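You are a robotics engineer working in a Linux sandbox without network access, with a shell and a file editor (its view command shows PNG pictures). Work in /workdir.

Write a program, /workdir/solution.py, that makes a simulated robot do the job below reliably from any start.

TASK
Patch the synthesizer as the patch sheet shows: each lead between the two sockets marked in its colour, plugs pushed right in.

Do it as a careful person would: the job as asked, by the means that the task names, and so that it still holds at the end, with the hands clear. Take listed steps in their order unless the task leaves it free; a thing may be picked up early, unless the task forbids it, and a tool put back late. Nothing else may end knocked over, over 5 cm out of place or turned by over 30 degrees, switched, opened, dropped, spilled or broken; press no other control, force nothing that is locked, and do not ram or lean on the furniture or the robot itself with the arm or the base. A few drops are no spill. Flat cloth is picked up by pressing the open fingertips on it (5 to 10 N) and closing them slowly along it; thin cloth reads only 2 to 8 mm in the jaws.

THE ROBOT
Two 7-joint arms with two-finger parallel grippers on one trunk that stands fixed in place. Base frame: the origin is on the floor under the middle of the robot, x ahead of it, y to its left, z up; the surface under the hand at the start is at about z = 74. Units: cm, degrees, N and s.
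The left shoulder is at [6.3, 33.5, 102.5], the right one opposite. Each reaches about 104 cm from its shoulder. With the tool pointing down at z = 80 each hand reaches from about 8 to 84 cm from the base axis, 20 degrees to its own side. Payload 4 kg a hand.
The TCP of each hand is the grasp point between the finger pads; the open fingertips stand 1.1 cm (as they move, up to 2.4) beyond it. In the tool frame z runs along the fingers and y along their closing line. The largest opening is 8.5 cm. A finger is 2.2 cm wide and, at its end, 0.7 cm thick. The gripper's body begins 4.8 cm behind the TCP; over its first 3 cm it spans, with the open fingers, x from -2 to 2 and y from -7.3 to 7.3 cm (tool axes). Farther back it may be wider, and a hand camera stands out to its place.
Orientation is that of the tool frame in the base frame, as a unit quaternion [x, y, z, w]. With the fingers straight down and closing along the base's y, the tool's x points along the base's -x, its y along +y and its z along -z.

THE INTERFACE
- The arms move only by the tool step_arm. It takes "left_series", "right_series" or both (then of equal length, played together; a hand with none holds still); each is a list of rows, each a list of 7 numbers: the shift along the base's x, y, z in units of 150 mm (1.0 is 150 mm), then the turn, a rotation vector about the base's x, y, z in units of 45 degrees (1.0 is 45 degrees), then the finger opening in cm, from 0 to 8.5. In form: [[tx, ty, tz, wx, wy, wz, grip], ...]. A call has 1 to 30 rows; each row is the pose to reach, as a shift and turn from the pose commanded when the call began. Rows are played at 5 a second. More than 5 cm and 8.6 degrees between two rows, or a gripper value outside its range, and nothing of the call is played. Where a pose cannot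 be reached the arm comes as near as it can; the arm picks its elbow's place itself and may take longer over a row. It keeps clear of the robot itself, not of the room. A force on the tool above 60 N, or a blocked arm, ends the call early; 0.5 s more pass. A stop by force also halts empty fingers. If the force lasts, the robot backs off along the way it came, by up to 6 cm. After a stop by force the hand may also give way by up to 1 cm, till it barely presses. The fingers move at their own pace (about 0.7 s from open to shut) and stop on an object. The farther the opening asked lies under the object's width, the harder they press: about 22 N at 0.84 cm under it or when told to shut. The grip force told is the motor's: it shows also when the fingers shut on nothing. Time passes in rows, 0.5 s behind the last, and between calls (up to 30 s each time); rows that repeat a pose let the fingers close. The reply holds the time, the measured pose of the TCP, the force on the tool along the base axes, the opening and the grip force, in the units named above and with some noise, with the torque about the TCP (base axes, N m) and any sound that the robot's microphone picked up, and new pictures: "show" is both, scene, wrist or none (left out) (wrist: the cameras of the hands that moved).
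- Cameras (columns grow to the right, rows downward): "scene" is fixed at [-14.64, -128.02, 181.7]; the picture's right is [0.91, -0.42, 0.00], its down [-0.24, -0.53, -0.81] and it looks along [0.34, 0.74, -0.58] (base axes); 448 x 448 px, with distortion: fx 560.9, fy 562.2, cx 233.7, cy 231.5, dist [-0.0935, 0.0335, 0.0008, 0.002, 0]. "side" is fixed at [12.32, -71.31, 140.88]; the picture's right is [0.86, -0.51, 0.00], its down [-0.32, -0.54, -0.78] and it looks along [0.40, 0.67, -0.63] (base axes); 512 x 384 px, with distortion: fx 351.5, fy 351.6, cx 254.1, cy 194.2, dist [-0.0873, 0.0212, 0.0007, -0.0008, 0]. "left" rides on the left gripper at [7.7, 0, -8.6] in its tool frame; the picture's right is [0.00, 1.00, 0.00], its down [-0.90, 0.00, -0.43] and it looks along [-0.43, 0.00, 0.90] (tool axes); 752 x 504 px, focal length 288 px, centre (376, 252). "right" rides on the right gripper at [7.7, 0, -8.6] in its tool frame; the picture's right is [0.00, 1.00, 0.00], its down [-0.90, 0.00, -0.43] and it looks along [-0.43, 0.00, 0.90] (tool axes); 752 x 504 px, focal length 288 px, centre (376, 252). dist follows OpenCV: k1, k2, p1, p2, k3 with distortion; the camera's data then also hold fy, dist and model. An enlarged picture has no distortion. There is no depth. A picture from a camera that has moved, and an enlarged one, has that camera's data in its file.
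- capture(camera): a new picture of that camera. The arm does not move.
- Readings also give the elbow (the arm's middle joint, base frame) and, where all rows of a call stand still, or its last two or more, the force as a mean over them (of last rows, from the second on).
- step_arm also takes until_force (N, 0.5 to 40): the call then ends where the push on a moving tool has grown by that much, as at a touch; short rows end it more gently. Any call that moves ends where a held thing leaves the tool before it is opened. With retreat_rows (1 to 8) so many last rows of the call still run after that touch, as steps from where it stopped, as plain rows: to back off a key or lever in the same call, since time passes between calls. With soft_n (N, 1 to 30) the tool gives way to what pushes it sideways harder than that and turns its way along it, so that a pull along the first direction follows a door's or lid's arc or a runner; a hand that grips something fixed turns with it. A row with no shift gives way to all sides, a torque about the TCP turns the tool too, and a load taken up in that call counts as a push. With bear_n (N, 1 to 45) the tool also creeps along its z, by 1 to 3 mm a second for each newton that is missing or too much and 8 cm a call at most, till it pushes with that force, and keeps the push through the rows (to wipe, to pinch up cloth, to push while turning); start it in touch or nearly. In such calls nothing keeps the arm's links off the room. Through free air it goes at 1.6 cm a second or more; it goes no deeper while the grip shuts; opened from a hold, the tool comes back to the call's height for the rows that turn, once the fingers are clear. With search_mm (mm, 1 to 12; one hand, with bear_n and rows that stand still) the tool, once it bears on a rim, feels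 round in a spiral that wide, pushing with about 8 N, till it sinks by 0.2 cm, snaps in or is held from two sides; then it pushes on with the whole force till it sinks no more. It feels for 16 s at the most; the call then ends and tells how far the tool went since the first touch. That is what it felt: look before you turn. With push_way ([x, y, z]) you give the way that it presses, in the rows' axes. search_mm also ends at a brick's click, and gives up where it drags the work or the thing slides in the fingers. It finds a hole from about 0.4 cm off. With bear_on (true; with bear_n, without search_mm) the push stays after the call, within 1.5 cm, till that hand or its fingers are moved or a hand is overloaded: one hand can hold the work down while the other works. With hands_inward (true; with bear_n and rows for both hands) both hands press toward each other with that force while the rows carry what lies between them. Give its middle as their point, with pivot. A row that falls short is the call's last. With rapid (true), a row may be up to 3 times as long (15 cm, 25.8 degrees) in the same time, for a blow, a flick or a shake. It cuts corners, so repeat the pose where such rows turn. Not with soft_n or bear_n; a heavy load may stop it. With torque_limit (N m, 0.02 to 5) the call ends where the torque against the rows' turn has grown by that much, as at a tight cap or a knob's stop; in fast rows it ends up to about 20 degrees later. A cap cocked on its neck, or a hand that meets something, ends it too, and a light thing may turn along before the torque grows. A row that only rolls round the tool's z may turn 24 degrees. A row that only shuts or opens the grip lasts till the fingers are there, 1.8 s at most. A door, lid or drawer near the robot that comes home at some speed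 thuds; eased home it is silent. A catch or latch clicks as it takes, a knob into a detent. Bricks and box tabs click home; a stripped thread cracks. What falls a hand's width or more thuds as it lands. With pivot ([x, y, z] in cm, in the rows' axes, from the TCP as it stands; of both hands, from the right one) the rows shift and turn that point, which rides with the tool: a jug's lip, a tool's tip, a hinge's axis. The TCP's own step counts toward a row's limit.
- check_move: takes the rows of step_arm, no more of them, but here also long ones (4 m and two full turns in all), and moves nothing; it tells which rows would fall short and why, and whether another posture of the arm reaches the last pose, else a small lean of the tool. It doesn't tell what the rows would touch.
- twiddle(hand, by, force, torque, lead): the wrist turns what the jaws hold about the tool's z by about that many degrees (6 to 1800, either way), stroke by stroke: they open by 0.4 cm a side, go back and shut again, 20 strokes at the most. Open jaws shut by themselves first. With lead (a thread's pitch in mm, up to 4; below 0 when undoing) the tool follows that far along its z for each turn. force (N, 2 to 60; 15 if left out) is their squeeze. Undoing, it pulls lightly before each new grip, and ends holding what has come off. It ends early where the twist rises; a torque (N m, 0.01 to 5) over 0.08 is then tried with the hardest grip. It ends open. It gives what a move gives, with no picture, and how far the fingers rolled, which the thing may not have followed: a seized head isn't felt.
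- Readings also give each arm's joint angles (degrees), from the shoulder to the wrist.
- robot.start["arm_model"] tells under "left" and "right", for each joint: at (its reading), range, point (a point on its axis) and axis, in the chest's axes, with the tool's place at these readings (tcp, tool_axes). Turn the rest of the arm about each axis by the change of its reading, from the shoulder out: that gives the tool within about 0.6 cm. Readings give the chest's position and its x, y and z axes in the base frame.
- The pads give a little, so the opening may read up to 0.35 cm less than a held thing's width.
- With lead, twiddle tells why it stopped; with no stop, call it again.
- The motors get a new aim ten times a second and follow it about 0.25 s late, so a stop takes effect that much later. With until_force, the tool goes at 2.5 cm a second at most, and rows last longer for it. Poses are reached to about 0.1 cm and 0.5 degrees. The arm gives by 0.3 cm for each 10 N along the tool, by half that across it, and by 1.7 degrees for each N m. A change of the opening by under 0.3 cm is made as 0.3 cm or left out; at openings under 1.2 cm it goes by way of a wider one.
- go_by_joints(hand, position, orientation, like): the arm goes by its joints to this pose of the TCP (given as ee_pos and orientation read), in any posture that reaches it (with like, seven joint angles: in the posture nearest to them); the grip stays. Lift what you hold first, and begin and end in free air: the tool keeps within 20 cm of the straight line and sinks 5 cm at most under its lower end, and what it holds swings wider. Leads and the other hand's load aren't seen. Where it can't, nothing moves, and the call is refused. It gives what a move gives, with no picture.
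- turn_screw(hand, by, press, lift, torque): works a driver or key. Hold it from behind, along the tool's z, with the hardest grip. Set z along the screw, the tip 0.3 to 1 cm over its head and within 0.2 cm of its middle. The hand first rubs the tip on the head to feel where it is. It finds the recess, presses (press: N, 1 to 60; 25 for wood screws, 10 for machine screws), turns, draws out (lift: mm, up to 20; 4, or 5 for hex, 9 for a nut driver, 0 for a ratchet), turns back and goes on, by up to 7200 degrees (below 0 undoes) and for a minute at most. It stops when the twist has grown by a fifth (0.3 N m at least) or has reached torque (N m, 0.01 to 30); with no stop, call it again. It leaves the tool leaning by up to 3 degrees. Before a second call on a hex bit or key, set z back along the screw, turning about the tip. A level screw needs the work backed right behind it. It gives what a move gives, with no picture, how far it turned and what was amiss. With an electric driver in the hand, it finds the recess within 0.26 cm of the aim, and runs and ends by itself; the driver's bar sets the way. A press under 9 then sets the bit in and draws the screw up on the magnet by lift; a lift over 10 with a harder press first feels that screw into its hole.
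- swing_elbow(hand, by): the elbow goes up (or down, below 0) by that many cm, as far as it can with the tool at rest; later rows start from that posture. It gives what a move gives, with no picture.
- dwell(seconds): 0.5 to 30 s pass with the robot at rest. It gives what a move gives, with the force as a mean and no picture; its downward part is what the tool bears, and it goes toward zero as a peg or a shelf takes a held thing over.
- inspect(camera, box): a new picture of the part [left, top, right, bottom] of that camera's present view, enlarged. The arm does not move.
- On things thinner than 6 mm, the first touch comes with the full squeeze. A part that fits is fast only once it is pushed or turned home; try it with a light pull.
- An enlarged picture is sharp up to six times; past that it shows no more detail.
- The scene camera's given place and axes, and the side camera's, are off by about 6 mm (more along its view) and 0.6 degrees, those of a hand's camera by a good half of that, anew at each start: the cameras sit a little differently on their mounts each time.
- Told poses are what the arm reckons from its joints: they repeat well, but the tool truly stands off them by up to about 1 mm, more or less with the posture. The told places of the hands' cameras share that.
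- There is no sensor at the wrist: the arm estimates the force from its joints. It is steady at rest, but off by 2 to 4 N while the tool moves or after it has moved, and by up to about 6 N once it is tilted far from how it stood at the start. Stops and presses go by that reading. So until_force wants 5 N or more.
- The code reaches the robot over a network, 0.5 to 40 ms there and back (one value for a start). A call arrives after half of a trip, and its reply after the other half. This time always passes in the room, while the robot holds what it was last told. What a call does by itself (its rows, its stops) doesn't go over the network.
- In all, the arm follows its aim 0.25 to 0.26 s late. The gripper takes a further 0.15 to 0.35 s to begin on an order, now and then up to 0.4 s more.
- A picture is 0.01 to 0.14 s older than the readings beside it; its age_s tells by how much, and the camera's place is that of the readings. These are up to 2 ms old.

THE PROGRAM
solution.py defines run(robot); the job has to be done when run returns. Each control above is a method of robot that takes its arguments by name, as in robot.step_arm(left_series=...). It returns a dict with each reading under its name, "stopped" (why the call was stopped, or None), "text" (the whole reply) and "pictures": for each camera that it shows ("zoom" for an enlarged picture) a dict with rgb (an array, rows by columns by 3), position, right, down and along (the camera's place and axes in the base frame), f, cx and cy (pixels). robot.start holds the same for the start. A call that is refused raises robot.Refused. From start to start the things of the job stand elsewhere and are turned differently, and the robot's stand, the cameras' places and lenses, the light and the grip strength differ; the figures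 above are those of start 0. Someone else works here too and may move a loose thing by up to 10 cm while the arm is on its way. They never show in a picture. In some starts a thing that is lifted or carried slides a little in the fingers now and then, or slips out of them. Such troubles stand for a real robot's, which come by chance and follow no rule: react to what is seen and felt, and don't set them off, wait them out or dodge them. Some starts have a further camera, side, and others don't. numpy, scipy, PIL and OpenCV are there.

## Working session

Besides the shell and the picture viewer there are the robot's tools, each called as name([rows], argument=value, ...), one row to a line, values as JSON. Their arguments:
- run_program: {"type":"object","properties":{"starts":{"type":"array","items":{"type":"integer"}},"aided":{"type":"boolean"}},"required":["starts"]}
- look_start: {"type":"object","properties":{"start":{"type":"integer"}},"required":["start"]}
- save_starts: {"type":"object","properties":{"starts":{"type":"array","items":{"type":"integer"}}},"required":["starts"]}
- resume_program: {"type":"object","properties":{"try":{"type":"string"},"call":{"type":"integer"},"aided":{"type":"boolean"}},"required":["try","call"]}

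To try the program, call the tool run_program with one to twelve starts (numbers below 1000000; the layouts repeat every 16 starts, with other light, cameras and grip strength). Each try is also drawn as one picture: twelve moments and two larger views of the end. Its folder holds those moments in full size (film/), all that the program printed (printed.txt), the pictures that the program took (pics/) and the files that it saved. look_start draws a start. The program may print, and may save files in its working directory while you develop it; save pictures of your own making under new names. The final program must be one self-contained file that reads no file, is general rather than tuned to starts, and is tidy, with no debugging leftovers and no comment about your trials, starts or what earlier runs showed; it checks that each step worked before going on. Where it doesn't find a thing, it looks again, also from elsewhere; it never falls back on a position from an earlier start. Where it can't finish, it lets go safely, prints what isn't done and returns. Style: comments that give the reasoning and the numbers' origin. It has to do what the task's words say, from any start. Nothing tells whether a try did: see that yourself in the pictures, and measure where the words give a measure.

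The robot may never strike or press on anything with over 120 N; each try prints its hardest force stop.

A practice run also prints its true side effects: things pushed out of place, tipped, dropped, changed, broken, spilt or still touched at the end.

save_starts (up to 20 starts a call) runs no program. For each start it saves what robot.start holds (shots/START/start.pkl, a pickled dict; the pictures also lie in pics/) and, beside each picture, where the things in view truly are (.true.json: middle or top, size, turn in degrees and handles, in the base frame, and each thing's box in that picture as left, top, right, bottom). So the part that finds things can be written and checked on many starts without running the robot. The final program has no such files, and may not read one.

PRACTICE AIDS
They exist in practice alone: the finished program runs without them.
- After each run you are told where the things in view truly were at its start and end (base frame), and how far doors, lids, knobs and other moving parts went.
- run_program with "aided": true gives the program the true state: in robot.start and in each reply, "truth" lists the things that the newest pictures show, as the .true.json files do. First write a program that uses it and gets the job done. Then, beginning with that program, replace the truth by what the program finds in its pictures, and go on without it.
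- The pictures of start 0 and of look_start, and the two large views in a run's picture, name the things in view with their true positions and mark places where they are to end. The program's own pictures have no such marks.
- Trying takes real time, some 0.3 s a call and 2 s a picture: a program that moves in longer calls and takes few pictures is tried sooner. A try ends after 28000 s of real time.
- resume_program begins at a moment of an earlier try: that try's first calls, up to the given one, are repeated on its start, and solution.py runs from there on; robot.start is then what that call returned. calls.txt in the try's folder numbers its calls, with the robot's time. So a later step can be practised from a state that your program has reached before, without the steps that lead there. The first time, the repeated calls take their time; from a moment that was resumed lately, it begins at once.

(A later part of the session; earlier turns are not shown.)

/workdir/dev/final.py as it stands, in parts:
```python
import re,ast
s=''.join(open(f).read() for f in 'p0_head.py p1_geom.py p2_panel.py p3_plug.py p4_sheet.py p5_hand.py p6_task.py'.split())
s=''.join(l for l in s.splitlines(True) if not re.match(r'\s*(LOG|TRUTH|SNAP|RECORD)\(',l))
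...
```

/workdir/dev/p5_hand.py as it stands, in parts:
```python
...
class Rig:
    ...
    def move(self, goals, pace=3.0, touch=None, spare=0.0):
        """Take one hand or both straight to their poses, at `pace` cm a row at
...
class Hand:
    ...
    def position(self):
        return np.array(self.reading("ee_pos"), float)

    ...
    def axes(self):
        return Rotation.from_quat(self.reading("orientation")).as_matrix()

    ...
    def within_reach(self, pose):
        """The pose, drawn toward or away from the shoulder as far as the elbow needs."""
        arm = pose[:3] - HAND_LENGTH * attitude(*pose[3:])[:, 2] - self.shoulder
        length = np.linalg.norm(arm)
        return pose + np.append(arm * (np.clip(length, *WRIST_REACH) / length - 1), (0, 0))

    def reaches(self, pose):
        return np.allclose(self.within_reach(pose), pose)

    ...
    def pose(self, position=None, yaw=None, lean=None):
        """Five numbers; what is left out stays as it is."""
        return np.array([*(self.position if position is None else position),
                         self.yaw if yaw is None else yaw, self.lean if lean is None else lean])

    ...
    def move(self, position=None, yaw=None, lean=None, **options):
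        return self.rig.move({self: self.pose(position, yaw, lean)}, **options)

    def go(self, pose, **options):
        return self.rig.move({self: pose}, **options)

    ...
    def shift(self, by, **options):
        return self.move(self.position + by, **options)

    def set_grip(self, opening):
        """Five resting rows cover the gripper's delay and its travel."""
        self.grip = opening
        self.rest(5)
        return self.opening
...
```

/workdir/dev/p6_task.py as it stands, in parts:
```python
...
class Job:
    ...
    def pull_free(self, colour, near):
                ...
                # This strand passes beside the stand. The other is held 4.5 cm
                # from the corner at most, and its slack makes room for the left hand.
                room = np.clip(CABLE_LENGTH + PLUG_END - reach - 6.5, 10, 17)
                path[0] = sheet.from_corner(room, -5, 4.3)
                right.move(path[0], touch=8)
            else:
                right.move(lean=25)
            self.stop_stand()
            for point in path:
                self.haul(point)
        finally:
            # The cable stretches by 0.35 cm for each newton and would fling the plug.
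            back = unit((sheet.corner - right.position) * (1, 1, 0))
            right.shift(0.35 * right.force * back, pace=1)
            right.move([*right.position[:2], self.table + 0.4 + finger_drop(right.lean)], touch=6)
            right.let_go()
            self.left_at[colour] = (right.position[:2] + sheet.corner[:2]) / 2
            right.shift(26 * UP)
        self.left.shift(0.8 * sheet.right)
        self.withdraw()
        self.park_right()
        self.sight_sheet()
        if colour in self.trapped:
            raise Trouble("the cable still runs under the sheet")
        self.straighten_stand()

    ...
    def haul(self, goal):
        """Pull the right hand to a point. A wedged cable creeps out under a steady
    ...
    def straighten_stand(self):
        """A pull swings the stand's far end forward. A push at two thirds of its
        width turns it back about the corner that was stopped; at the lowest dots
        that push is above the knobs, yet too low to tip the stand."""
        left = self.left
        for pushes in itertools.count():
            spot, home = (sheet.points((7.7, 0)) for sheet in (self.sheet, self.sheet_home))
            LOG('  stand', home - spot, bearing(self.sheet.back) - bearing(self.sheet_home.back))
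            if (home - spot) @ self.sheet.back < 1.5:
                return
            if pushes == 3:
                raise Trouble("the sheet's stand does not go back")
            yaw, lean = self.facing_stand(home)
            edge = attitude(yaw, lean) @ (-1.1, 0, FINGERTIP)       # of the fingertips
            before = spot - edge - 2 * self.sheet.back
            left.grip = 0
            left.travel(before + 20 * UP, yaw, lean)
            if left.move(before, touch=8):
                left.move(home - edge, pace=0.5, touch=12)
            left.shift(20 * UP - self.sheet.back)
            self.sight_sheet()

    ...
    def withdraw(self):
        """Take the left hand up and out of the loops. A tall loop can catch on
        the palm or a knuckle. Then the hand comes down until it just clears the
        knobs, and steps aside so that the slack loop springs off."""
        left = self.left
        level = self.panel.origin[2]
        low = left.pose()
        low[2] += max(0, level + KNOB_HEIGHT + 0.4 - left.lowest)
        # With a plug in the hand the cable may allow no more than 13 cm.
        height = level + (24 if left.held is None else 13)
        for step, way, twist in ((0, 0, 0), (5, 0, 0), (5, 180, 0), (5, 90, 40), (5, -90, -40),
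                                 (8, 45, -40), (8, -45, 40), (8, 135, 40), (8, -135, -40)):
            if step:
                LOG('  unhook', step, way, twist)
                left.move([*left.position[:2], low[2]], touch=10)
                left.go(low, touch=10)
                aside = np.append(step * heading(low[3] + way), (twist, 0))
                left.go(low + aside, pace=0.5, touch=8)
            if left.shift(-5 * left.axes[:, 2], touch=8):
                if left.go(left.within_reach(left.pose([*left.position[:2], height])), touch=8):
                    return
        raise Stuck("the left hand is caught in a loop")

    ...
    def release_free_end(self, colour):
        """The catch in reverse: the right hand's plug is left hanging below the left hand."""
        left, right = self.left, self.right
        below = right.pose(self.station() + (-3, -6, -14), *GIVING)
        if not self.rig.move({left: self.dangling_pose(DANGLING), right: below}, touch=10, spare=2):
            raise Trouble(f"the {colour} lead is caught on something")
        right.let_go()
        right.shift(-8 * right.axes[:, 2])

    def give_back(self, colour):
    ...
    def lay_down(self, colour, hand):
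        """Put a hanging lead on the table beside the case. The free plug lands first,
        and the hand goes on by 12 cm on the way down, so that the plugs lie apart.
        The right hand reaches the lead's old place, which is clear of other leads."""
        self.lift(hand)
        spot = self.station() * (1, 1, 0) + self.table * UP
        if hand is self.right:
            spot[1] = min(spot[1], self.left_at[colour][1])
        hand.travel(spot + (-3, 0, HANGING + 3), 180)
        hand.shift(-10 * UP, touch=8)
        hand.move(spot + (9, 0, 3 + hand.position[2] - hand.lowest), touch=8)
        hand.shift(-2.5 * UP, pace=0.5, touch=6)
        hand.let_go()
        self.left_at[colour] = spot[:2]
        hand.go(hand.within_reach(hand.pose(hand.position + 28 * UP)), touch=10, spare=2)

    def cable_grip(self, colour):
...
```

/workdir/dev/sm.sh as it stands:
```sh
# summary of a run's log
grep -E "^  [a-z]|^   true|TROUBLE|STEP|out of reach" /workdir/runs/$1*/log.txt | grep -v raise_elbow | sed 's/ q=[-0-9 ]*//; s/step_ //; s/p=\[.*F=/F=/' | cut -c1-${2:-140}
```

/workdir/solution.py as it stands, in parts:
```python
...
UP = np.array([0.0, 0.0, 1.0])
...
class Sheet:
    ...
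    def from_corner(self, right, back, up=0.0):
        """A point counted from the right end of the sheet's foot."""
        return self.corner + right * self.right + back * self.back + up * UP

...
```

```bash
cd /workdir/dev; sed -n 145,298p ../runs/053_start107/log.txt | cut -c1-200 | sed 's/ q=[-0-9 ]*//' ; tail -32 ../runs/053_start107/log.txt | grep -E "stand|sheet" | cut -c1-200
```

```text
STEP green pick
#117 t=273 step_ l travel>glide p=[ 50.82  28.38 115.22] y=110 l=-0 F=[-0.2, 0.3, 0.3] w=2.52 g=0.0
#118 t=277 step_ r travel>glide p=[ 42.2  -26.34 106.5 ] y=-180 l=-5 F=[0.8, 0.1, -0.4] w=8.48 g=0.1
#119 PIC right seek>scan>look_down>aim>look
  found [(0.91, array([56.55, -9.5 , 73.32]), 172), (0.6, array([56.97, -5.39, 73.17]), 170)]
#120 t=282 step_ r travel>glide p=[ 43.99 -30.36 107.93] y=90 l=-0 F=[0.7, 1.1, -0.5] w=8.48 g=0.1
#121 t=285 step_ l travel>glide p=[ 53.83  20.84 111.46] y=51 l=0 F=[-0.4, 1.7, 0.0] w=2.52 g=0.1
#122 t=288 step_ l travel>glide p=[ 56.62  14.25 108.1 ] y=-0 l=-0 F=[0.6, -0.1, 1.0] w=2.52 g=0.0
#123 t=290 step_ l travel>glide p=[ 56.53  14.24 108.22] y=-1 l=35 F=[-0.2, 2.9, 0.8] w=2.52 g=0.1
#124 PIC left attempt>pick>sight_sheet>look
  sheet [ 69.37 -10.74  73.99] -5.784251878228488 {'green'}
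#125 t=292 step_ l travel>glide p=[ 56.58  14.25 108.21] y=-1 l=-0 F=[0.7, -0.7, 2.0] w=2.52 g=0.0
#126 t=295 step_ l travel>glide p=[ 53.45  21.76 111.98] y=58 l=0 F=[0.2, -0.6, 0.9] w=2.52 g=0.1
#127 t=298 step_ l travel>glide p=[ 50.74  28.29 115.16] y=110 l=-0 F=[0.0, 1.0, -0.1] w=2.52 g=0.0
#128 t=301 step_ r travel>glide p=[ 53.67 -13.17 106.41] y=150 l=-5 F=[-0.3, -1.0, -1.0] w=8.48 g=0.1
#129 PIC right pull_free>scan>look_down>aim>look
  found [(0.91, array([56.22, -9.88, 74.23]), 174), (0.69, array([56.71, -5.94, 74.3 ]), 173)]
#130 t=307 step_ r grasp>glide p=[ 55.62 -11.68 105.23] y=-115 l=-2 F=[0.8, -1.2, -0.2] w=2.99 g=0.1
#131 t=311 step_ r grasp>glide p=[ 57.56 -10.06 104.  ] y=-21 l=-0 F=[0.9, -0.1, -0.3] w=2.99 g=0.0
#132 t=313 swing r grasp>glide>mind_elbow p=[ 57.56 -10.02 104.02] y=-21 l=-0 F=[0.0, -0.1, -1.0] w=2.99 g=0.0right hand out of reach, approached as far as the arm can: row 1
#133 t=315 step_ r grasp>glide p=[ 55.8  -14.68  94.47] y=-20 l=0 F=[0.7, 0.3, 0.3] w=2.99 g=0.1
#134 PIC right attempt>pick>pull_free>grasp>look_closely
#135 t=316 step_ r grasp>glide p=[59.3  -5.31 94.52] y=-20 l=-0 F=[0.5, -0.9, -0.1] w=2.99 g=0.0
#136 PIC right attempt>pick>pull_free>grasp>look_closely
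  plug [ 56.36 -10.04  74.72] [-0.99  0.11 -0.  ] 0.903448275862069
#137 t=319 step_ r grasp>glide p=[ 61.62 -10.69  82.52] y=-6 l=0 F=[-0.3, -0.3, 0.6] w=2.99 g=0.0
#138 t=321 step_ r grasp>glide p=[ 61.63 -10.59  78.58] y=-6 l=-0 F=[-1.2, 1.1, 0.4] w=2.99 g=0.0
#139 t=323 step_ r grasp>glide p=[ 61.6  -10.64  76.68] y=-6 l=0 F=[0.3, 0.2, 0.9] w=2.99 g=0.1
#140 t=325 step_ r grasp>shuts_on>set_grip>rest p=[ 61.65 -10.57  76.67] y=-6 l=0 F=[0.4, 0.1, 0.3] w=1.4 g=43.8
#141 t=326 step_ r shift>glide p=[ 61.61 -10.66  78.41] y=-6 l=0 F=[0.9, 0.2, -2.0] w=1.4 g=43.4
#142 t=333 step_ r pull_free>glide p=[ 62.74 -26.95  78.32] y=-6 l=0 F=[1.0, 1.6, -1.1] w=1.4 g=43.5
#143 t=338 step_ l travel>glide p=[ 57.57  -5.42 101.5 ] y=2 l=-0 F=[0.2, -0.4, 1.7] w=0.0 g=31.5
#144 t=340 step_ l travel>glide p=[ 64.99 -10.5  105.63] y=2 l=25 F=[-0.9, -0.1, 0.7] w=0.0 g=31.0
#145 t=349 step_ l stop_stand>glide p=[ 69.2 -13.3  84.8] y=2 l=25 F=[-0.3, 0.0, 1.3] w=0.0 g=31.1
#146 t=353 step_ l stop_stand>glide p=[ 72.15 -13.07  78.41] y=2 l=25 F=[-1.8, 2.4, 1.1] w=0.0 g=31.3
#147 t=356 step_ r haul>glide p=[ 64.4  -28.09  78.28] y=-6 l=2 F=[-0.3, 0.6, -1.1] w=1.4 g=43.6
  haul [ 64.4  -28.09  78.28] 1.2884098726725126 [ 72.15 -13.09  78.44]
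#148 t=359 step_ r haul>glide p=[ 66.14 -29.13  78.3 ] y=-6 l=4 F=[-0.2, 0.3, -1.6] w=1.4 g=43.9
  haul [ 66.14 -29.13  78.3 ] 1.6401219466856727 [ 72.15 -13.08  78.44]
#149 t=361 step_ r haul>glide p=[ 67.75 -30.12  78.31] y=-6 l=7 F=[0.2, 0.7, -0.4] w=1.4 g=43.1
  haul [ 67.75 -30.12  78.31] 0.8306623862918074 [ 72.15 -13.08  78.44]
#150 t=363 step_ r haul>glide p=[ 68.95 -30.77  78.27] y=-6 l=8 F=[0.5, 1.1, 0.0] w=1.4 g=43.8
  haul [ 68.95 -30.77  78.27] 1.2083045973594573 [ 72.15 -13.09  78.45]
#151 t=366 step_ r haul>glide p=[ 68.92 -32.5   78.28] y=-5 l=8 F=[0.7, 5.9, -0.8] w=1.4 g=44.0
  haul [ 68.92 -32.5   78.28] 5.994997914928746 [ 72.1  -13.28  78.46]
#152 t=368 step_ r haul>glide p=[ 68.97 -33.92  78.19] y=-5 l=8 F=[-0.1, 10.4, -1.7] w=1.4 g=43.7
  haul [ 68.97 -33.92  78.19] 10.538500842150178 [ 71.92 -13.94  78.69]
#153 t=369 step_ r haul>glide p=[ 67.65 -34.21  78.07] y=-5 l=5 F=[1.1, 0.2, -0.5] w=1.4 g=43.9stopped in row 1 (right hand): the force on the tool passed its limit at 60 N (
  haul [ 67.65 -34.21  78.07] 1.2247448713915892 [ 71.9  -13.81  78.74]
#154 t=372 step_ r haul>glide p=[ 67.85 -36.01  77.99] y=-5 l=5 F=[-0.4, 4.3, -1.1] w=1.4 g=43.8
  haul [ 67.85 -36.01  77.99] 4.456455991031438 [ 71.85 -14.02  78.74]
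#155 t=374 step_ r haul>glide p=[ 68.09 -37.5   77.93] y=-5 l=5 F=[0.5, 8.5, -0.1] w=1.4 g=43.5
  haul [ 68.09 -37.5   77.93] 8.515280382935138 [ 71.67 -14.51  78.81]
#156 t=377 step_ r haul>glide p=[ 68.37 -39.66  78.05] y=-5 l=6 F=[0.4, 5.7, -1.1] w=1.4 g=44.3
  haul [ 68.37 -39.66  78.05] 5.818934610390462 [ 71.72 -14.37  78.79]
#157 t=380 step_ r haul>glide p=[ 68.66 -41.26  78.03] y=-5 l=7 F=[2.0, 9.4, -2.1] w=1.4 g=44.2
  haul [ 68.66 -41.26  78.03] 9.837174391053562 [ 71.6  -14.76  78.92]
#158 t=382 step_ r haul>glide p=[ 68.9  -42.44  78.1 ] y=-5 l=7 F=[0.9, 17.2, -2.6] w=1.4 g=43.7
  haul [ 68.9  -42.44  78.1 ] 17.41866814656046 [ 71.49 -15.25  79.09]
#159 t=384 step_ r haul>glide p=[ 69.07 -44.13  78.23] y=-6 l=7 F=[0.6, 8.8, -1.3] w=1.4 g=44.0
  haul [ 69.07 -44.13  78.23] 8.91571646027396 [ 71.72 -14.52  78.87]
#160 t=386 step_ r haul>glide p=[ 69.31 -45.29  78.28] y=-5 l=8 F=[0.2, 13.5, -1.3] w=1.4 g=44.1
  haul [ 69.31 -45.29  78.28] 13.563922736435797 [ 71.53 -15.16  79.06]
#161 t=388 step_ r shift>glide p=[ 69.32 -41.94  78.38] y=-6 l=8 F=[0.5, -1.0, -0.5] w=1.4 g=44.1
  short right [ 69.3 -40.5  78.3 354.5   7.9] [ 0.  -1.4  0.1 -0.9  0.5]
#162 t=390 step_ r shift>glide p=[ 69.33 -40.49  78.29] y=-5 l=8 F=[1.1, -0.8, -0.3] w=1.4 g=43.9
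#163 t=391 step_ r pull_free>glide p=[ 69.25 -40.5   76.96] y=-5 l=8 F=[1.7, -0.9, 0.7] w=1.4 g=44.1
#164 t=393 step_ r pull_free>let_go>set_grip>rest p=[ 69.26 -40.52  76.88] y=-5 l=8 F=[1.2, -0.7, -0.6] w=2.52 g=0.0
#165 t=396 step_ r shift>glide p=[ 69.33 -40.56 102.94] y=-6 l=8 F=[-0.1, 0.2, -0.9] w=2.52 g=0.0
#166 t=397 swing r shift>glide>mind_elbow p=[ 69.3  -40.57 102.93] y=-6 l=8 F=[0.1, 0.6, -0.2] w=2.52 g=0.1right hand out of reach, approached as far as the arm can: row 1
#167 t=398 step_ l shift>glide p=[ 71.81 -14.69  78.69] y=2 l=25 F=[0.8, 1.2, 1.1] w=0.0 g=31.8
#168 t=400 step_ l shift>glide p=[ 69.7  -14.81  83.21] y=2 l=25 F=[0.0, 1.6, 1.0] w=0.0 g=31.2
#169 t=408 step_ l withdraw>glide p=[ 66.51 -11.74 101.33] y=2 l=25 F=[0.6, 2.7, 0.3] w=0.0 g=31.0
#170 t=409 step_ r travel>glide p=[ 69.34 -40.56 102.91] y=-5 l=0 F=[1.1, -0.7, -0.1] w=2.52 g=0.1
#171 t=414 step_ r travel>glide p=[ 62.52 -37.82 104.23] y=-76 l=0 F=[1.2, -0.7, -0.5] w=2.52 g=0.0
#172 t=418 step_ r travel>glide p=[ 50.11 -32.82 106.82] y=154 l=0 F=[0.4, -0.4, -0.9] w=2.52 g=0.1
#173 t=422 step_ r travel>glide p=[ 44.07 -30.35 107.95] y=90 l=-0 F=[1.4, 0.1, -0.5] w=2.52 g=0.1
#174 t=425 step_ l travel>glide p=[ 56.6   14.27 108.17] y=-1 l=35 F=[0.5, 0.7, 1.0] w=0.0 g=31.2
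#175 PIC left attempt>pick>pull_free>sight_sheet>look
  sheet [ 71.45 -12.83  73.99] 8.639052374456526 {'green'}
TROUBLE green the cable still runs under the sheet
STEP back_off
#176 t=427 step_ l attempt>back_off>rest p=[ 56.6   14.23 108.15] y=-1 l=35 F=[0.4, 0.6, 1.0] w=0.0 g=31.7
#177 t=428 step_ r attempt>back_off>rest p=[ 44.07 -30.35 107.94] y=90 l=-0 F=[1.6, -0.3, -0.2] w=2.52 g=0.1
STEP green pick
#178 t=430 step_ l travel>glide p=[ 56.56  14.23 108.17] y=-1 l=0 F=[-0.6, 1.2, 1.6] w=0.0 g=31.3
#179 t=433 step_ l travel>glide p=[ 53.44  21.72 111.95] y=58 l=0 F=[0.5, -0.1, 0.7] w=0.0 g=31.3
#180 t=436 step_ l travel>glide p=[ 50.8   28.4  115.15] y=110 l=-0 F=[0.8, 1.3, 1.2] w=0.0 g=31.1
#181 t=439 step_ r travel>glide p=[ 67.76 -24.75 106.37] y=150 l=-5 F=[-0.4, 0.3, -0.2] w=8.53 g=0.0
#182 PIC right seek>scan>look_down>aim>look
  found [(0.18, array([ 64.08, -38.96,  74.55]), 164), (0.89, array([65.33, -8.81, 75.42]), 145)]
#183 t=443 step_ r travel>glide p=[ 43.93 -30.32 108.12] y=90 l=-0 F=[0.8, -0.2, -0.4] w=8.53 g=0.0
#184 t=446 step_ l travel>glide p=[ 53.84  20.81 111.43] y=51 l=-0 F=[-0.9, 0.3, 0.8] w=0.0 g=31.2
#185 t=449 step_ l travel>glide p=[ 56.58  14.27 108.19] y=-0 l=-0 F=[0.0, 1.5, 1.4] w=0.0 g=31.2
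#186 t=451 step_ l travel>glide p=[ 56.54  14.26 108.09] y=-1 l=35 F=[0.7, 2.7, 1.6] w=0.0 g=31.7
#187 PIC left attempt>pick>sight_sheet>look
  sheet [ 71.43 -12.87  73.99] 8.675048039500426 {'green'}
#188 t=454 step_ l travel>glide p=[ 56.57  14.2  108.17] y=-1 l=0 F=[0.3, 0.7, 0.8] w=0.0 g=31.3
#189 t=456 step_ l travel>glide p=[ 53.43  21.79 111.91] y=58 l=0 F=[-0.9, 1.6, 1.8] w=0.0 g=31.2
#190 t=459 step_ l travel>glide p=[ 50.75  28.3  115.18] y=110 l=-0 F=[0.3, -0.2, 0.6] w=0.0 g=31.7
#191 t=462 step_ r travel>glide p=[ 60.99 -43.38 106.45] y=150 l=-5 F=[-0.5, 0.0, -0.9] w=8.53 g=0.1
#192 PIC right pull_free>scan>look_down>aim>look
  found [(0.09, array([ 64.11, -39.06,  74.45]), 165), (0.85, array([65.55, -8.48, 75.2 ]), 140)]
#193 t=467 step_ r grasp>glide p=[ 63.25 -41.45 105.15] y=-130 l=-2 F=[0.3, -0.6, 0.6] w=2.96 g=0.1
#194 t=471 step_ r grasp>glide p=[ 65.43 -39.36 104.08] y=-51 l=-0 F=[0.6, -0.2, -0.2] w=2.96 g=0.1
#195 t=472 step_ r grasp>glide p=[ 61.52 -42.64  94.48] y=-50 l=0 F=[0.6, 1.6, 0.1] w=2.96 g=0.1
#196 PIC right attempt>pick>pull_free>grasp>look_closely
#197 t=474 step_ r grasp>glide p=[ 69.28 -36.17  94.38] y=-50 l=-0 F=[0.2, -0.6, -0.7] w=2.96 g=0.1
#198 PIC right attempt>pick>pull_free>grasp>look_closely
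  plug [ 64.24 -39.15  74.33] [-0.96  0.26 -0.1 ] 0.9004893964110929
#199 t=477 step_ r grasp>glide p=[ 69.25 -40.58  82.82] y=-15 l=-0 F=[0.4, 0.4, 0.0] w=2.96 g=0.1
#200 t=478 swing r grasp>glide>mind_elbow p=[ 69.33 -40.52  82.81] y=-15 l=0 F=[0.0, -1.2, -0.4] w=2.96 g=0.0right hand out of reach, approached as far as the arm can: row 1
#201 t=480 step_ r grasp>glide p=[ 69.32 -40.58  78.74] y=-15 l=-0 F=[0.1, -1.3, -0.3] w=2.96 g=0.0
#202 t=482 step_ r grasp>glide p=[ 69.31 -40.46  76.74] y=-15 l=0 F=[0.1, 0.5, 0.5] w=2.96 g=0.1
#203 t=484 step_ r grasp>shuts_on>set_grip>rest p=[ 69.32 -40.45  76.78] y=-15 l=0 F=[0.1, 0.9, 1.1] w=1.4 g=44.2
#204 t=485 step_ r shift>glide p=[ 69.31 -40.48  78.51] y=-15 l=-0 F=[0.7, 0.4, 0.1] w=1.4 g=43.8
#205 t=490 step_ r pull_free>glide p=[ 69.11 -30.49  78.28] y=-15 l=0 F=[0.2, -0.3, 0.2] w=1.4 g=43.6
#206 t=493 step_ l travel>glide p=[ 58.55   6.91 109.88] y=63 l=23 F=[-0.2, -0.3, 1.9] w=0.0 g=31.2
#207 t=496 step_ l travel>glide p=[ 66.43 -14.39 104.57] y=17 l=45 F=[-0.6, 1.5, 1.4] w=0.0 g=30.9
#208 t=505 step_ l stop_stand>glide p=[ 69.99 -15.82  83.49] y=17 l=45 F=[0.5, 2.5, 2.6] w=0.0 g=31.6
#209 t=509 step_ l stop_stand>glide p=[ 74.68 -14.5   78.51] y=17 l=45 F=[-1.0, 1.9, 2.6] w=0.0 g=31.5
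#210 t=512 step_ r haul>glide p=[ 70.98 -30.98  78.34] y=-15 l=2 F=[0.3, -0.2, -1.1] w=1.4 g=43.4
  haul [ 70.98 -30.98  78.34] 1.1575836902790226 [ 74.69 -14.49  78.51]
#211 t=514 step_ r haul>glide p=[ 72.94 -31.53  78.35] y=-15 l=4 F=[-0.6, -0.2, -0.8] w=1.4 g=44.3
  haul [ 72.94 -31.53  78.35] 1.019803902718557 [ 74.69 -14.5   78.52]
#212 t=517 step_ r haul>glide p=[ 74.8  -32.17  78.25] y=-15 l=7 F=[1.5, -0.4, -0.6] w=1.4 g=43.8
  haul [ 74.8  -32.17  78.25] 1.6643316977093239 [ 74.69 -14.49  78.51]
#213 t=519 step_ r haul>glide p=[ 75.92 -32.39  78.29] y=-15 l=8 F=[0.8, 0.3, -0.9] w=1.4 g=43.5
  haul [ 75.92 -32.39  78.29] 1.2409673645990857 [ 74.69 -14.49  78.51]
#214 t=522 step_ r haul>glide p=[ 76.49 -34.34  78.32] y=-15 l=8 F=[0.3, 1.0, 0.0] w=1.4 g=43.8
  haul [ 76.49 -34.34  78.32] 1.044030650891055 [ 74.69 -14.49  78.51]
#215 t=524 step_ r haul>glide p=[ 77.04 -36.25  78.36] y=-15 l=8 F=[0.5, 0.3, -1.3] w=1.4 g=43.3
  haul [ 77.04 -36.25  78.36] 1.4247806848775009 [ 74.69 -14.49  78.51]
#216 t=527 step_ r haul>glide p=[ 77.59 -38.21  78.33] y=-15 l=8 F=[0.6, 1.6, -1.1] w=1.4 g=43.9
  haul [ 77.59 -38.21  78.33] 2.032240143290158 [ 74.69 -14.49  78.51]
#217 t=530 step_ r haul>glide p=[ 78.13 -40.08  78.21] y=-15 l=8 F=[1.5, -0.1, -0.1] w=1.4 g=43.6
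  haul [ 78.13 -40.08  78.21] 1.5066519173319362 [ 74.69 -14.5   78.52]
#218 t=532 step_ r haul>glide p=[ 78.68 -41.86  78.24] y=-15 l=8 F=[-0.4, 5.4, 0.0] w=1.4 g=44.0
  haul [ 78.68 -41.86  78.24] 5.414794548272353 [ 74.7  -14.62  78.52]
#219 t=535 step_ r haul>glide p=[ 79.12 -42.95  78.1 ] y=-14 l=7 F=[-2.5, 9.6, -1.0] w=1.4 g=44.0
  haul [ 79.12 -42.95  78.1 ] 9.970456358662826 [ 74.62 -15.16  78.83]
#220 t=538 step_ r haul>glide p=[ 79.54 -44.02  78.03] y=-14 l=7 F=[-3.2, 16.5, -2.7] w=1.4 g=44.1
  haul [ 79.54 -44.02  78.03] 17.02292571798397 [ 74.54 -15.71  79.1 ]
#221 t=539 step_ r haul>glide p=[ 79.64 -44.69  78.01] y=-14 l=7 F=[-4.1, 20.1, -1.7] w=1.4 g=44.0
  haul [ 79.64 -44.69  78.01] 20.584217254974746 [ 74.54 -15.96  79.26]
#222 t=541 step_ r haul>glide p=[ 79.99 -47.39  78.61] y=-16 l=9 F=[1.8, 0.3, -1.0] w=1.4 g=44.1
  haul [ 79.99 -47.39  78.61] 2.080865204668481 [ 74.69 -14.52  78.47]
#223 t=542 step_ r shift>glide p=[ 79.81 -46.66  78.55] y=-16 l=9 F=[1.8, -0.8, -0.9] w=1.4 g=43.7
#224 t=543 step_ r pull_free>glide p=[ 79.85 -46.69  77.44] y=-16 l=9 F=[-0.2, 0.7, 0.3] w=1.4 g=43.9stopped in row 1 (right hand): force
#225 t=545 step_ r pull_free>let_go>set_grip>rest p=[ 79.85 -46.69  77.45] y=-16 l=9 F=[0.1, 0.7, -0.2] w=2.52 g=0.0
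#226 t=548 step_ r shift>glide p=[ 79.73 -46.68  93.59] y=-16 l=9 F=[1.4, -0.2, -0.3] w=2.52 g=0.1right hand out of reach, approached as far as the arm can: row 9 (row 9: joi
  short right [ 79.8 -46.7 103.4 344.1   8.7] [-0.1  0.  -9.9 -0.   0.3]
#227 t=549 step_ r shift>glide p=[ 79.65 -46.68  94.17] y=-16 l=9 F=[1.4, 0.0, -1.6] w=2.52 g=0.2right hand out of reach, approached as far as the arm can: row 1 (row 1: join
  short right [ 79.8 -46.7 103.4 344.1   8.7] [-0.2  0.  -9.3 -0.1  0.4]
STEP straighten_stand
  stand [5.98 1.22 0.01] 16.399614342810096
#584 t=1408 step_ l straighten_stand>glide p=[66.15 13.93 83.55] y=18 l=15 F=[-1.7, -1.1, 1.1] w=0.0 g=31.4 q=21 47 -3 77 17 46 128 
#585 t=1411 step_ l straighten_stand>glide p=[70.32 14.8  83.65] y=18 l=15 F=[-1.9, -0.3, 3.3] w=0.0 g=31.0 q=18 52 -4 67 17 50 132 
#586 t=1414 step_ l straighten_stand>glide p=[74.07 15.56 83.53] y=18 l=15 F=[-2.6, -0.8, 2.6] w=0.0 g=31.0 q=16 56 -5 58 16 55 135 
#589 PIC left patch_all>attempt>straighten_stand>sight_sheet>look
  sheet [ 73.06 -11.53  73.99] 3.545749923086589 set()
  stand [ 0.82 -0.01  0.01] 9.288265521308631
```

```bash
cd /workdir/runs; grep -H "passed its limit" */log.txt | sed -E 's/^([0-9]+_start[0-9]+)\/log.txt:(#[0-9]+) t=[0-9]+ [a-z_]+ ([lr]) ([^ ]+) .*limit at ([0-9]+) N.*/\1 \2 \3 \4 \5/' ; grep -l "haul" */log.txt | wc -l
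```

```text
013_start6 #178 l push_home>shift 64
013_start8 #349 l push_home>shift 60
020_start39 #187 l lay_down>glide 75
020_start39/log.txt:TROUBLE green a move was stopped: stopped in row 10 (left hand): the force on the tool passed its limit at 75 N (the readings are from after the stop); the commanded pose is now the measured one
020_start39 #225 l lay_down>glide 60
020_start39/log.txt:TROUBLE green a move was stopped: stopped in row 10 (left hand): the force on the tool passed its limit at 60 N (the readings are from after the stop); the commanded pose is now the measured one
020_start39 #263 l lay_down>glide 60
020_start39/log.txt:TROUBLE green a move was stopped: stopped in row 10 (left hand): the force on the tool passed its limit at 60 N (the readings are from after the stop); the commanded pose is now the measured one
020_start39 #300 l lay_down>glide 71
020_start39/log.txt:TROUBLE green a move was stopped: stopped in row 9 (left hand): the force on the tool passed its limit at 71 N (the readings are from after the stop); the commanded pose is now the measured one
020_start39 #304 l lay_down>glide 63
020_start39/log.txt:TROUBLE green a move was stopped: stopped in row 9 (left hand): the force on the tool passed its limit at 63 N (the readings are from after the stop); the commanded pose is now the measured one
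020_start39 #308 l lay_down>glide 60
020_start39/log.txt:TROUBLE green a move was stopped: stopped in row 9 (left hand): the force on the tool passed its limit at 60 N (the readings are from after the stop); the commanded pose is now the measured one
020_start39 #312 l lay_down>glide 71
020_start39/log.txt:TROUBLE green a move was stopped: stopped in row 10 (left hand): the force on the tool passed its limit at 71 N (the readings are from after the stop); the commanded pose is now the measured one
020_start39 #316 l lay_down>glide 66
020_start39/log.txt:TROUBLE green a move was stopped: stopped in row 10 (left hand): the force on the tool passed its limit at 66 N (the readings are from after the stop); the commanded pose is now the measured one
020_start39 #916 r lay_down>glide 65
020_start39/log.txt:TROUBLE green a move was stopped: stopped in row 10 (right hand): the force on the tool passed its limit at 65 N (the readings are from after the stop); the commanded pose is now the measured one
020_start39 #946 r lay_down>glide 71
020_start39/log.txt:TROUBLE green a move was stopped: stopped in row 10 (right hand): the force on the tool passed its limit at 71 N (the readings are from after the stop); the commanded pose is now the measured one
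020_start39 #976 r lay_down>glide 93
020_start39/log.txt:TROUBLE green a move was stopped: stopped in row 9 (right hand): the force on the tool passed its limit at 93 N (the readings are from after the stop); the commanded pose is now the measured one
020_start39 #990 r lay_down>glide 84
020_start39/log.txt:TROUBLE green a move was stopped: stopped in row 9 (right hand): the force on the tool passed its limit at 84 N (the readings are from after the stop); the commanded pose is now the measured one
020_start39 #994 r lay_down>glide 83
020_start39/log.txt:TROUBLE green a move was stopped: stopped in row 9 (right hand): the force on the tool passed its limit at 83 N (the readings are from after the stop); the commanded pose is now the measured one
020_start39 #998 r lay_down>glide 87
020_start39/log.txt:TROUBLE green a move was stopped: stopped in row 10 (right hand): the force on the tool passed its limit at 87 N (the readings are from after the stop); the commanded pose is now the measured one
020_start39 #1002 r lay_down>glide 84
020_start39/log.txt:TROUBLE green a move was stopped: stopped in row 10 (right hand): the force on the tool passed its limit at 84 N (the readings are from after the stop); the commanded pose is now the measured one
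020_start43 #250 l lay_down>glide 64
020_start43/log.txt:TROUBLE green a move was stopped: stopped in row 8 (left hand): the force on the tool passed its limit at 64 N (the readings are from after the stop); the commanded pose is now the measured one
020_start43 #286 l lay_down>glide 60
020_start43/log.txt:TROUBLE green a move was stopped: stopped in row 9 (left hand): the force on the tool passed its limit at 60 N (the readings are from after the stop); the commanded pose is now the measured one
020_start43 #1289 r pick>glide 68
020_start43/log.txt:TROUBLE red a move was stopped: stopped in row 5 (right hand): the force on the tool passed its limit at 68 N (the readings are from after the stop); the commanded pose is now the measured one
053_start107 #153 r haul>glide 60
19
```

```bash
cd /workdir/dev; cat > e11.py <<'E'
def sub(f,a,b):
    s=open(f).read(); assert s.count(a)==1,(f,a,s.count(a)); open(f,'w').write(s.replace(a,b))
sub('p5_hand.py','''        return self.move(self.position + by, **options)
''','''        return self.move(self.position + by, **options)

    def retreat(self, by, **options):
        """A shift into free air, which need not go farther than the arm reaches."""
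        return self.go(self.within_reach(self.pose(self.position + by)), spare=2, **options)
''')
f='p6_task.py'
sub(f,'''            right.shift(26 * UP)
''','''            right.retreat(26 * UP)
''')
sub(f,'''        hand.go(hand.within_reach(hand.pose(hand.position + 28 * UP)), touch=10, spare=2)
''','''        hand.retreat(28 * UP, touch=10)
''')
sub(f,'''            left.shift(20 * UP - self.sheet.back)
''','''            left.retreat(20 * UP - self.sheet.back)
''')
sub(f,'''            right.shift(-8 * right.axes[:, 2])
            above =''','''            right.retreat(-8 * right.axes[:, 2])
            above =''')
sub(f,'''                if left.go(left.within_reach(left.pose([*left.position[:2], height])), touch=8):
''','''                if left.retreat((height - left.position[2]) * UP, touch=8):
''')
sub(f,'''            for point in path:
                self.haul(point)
''','''            for point in path:
                self.haul(point)
            if right.force > 5:     # still taut, as the stop has given way a little
                self.haul(sheet.from_corner(42, 4, 4.3))
''')
E
python3 e11.py; python3 final.py; cp ../solution.py final_b.py
```

```text
1947 lines
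```

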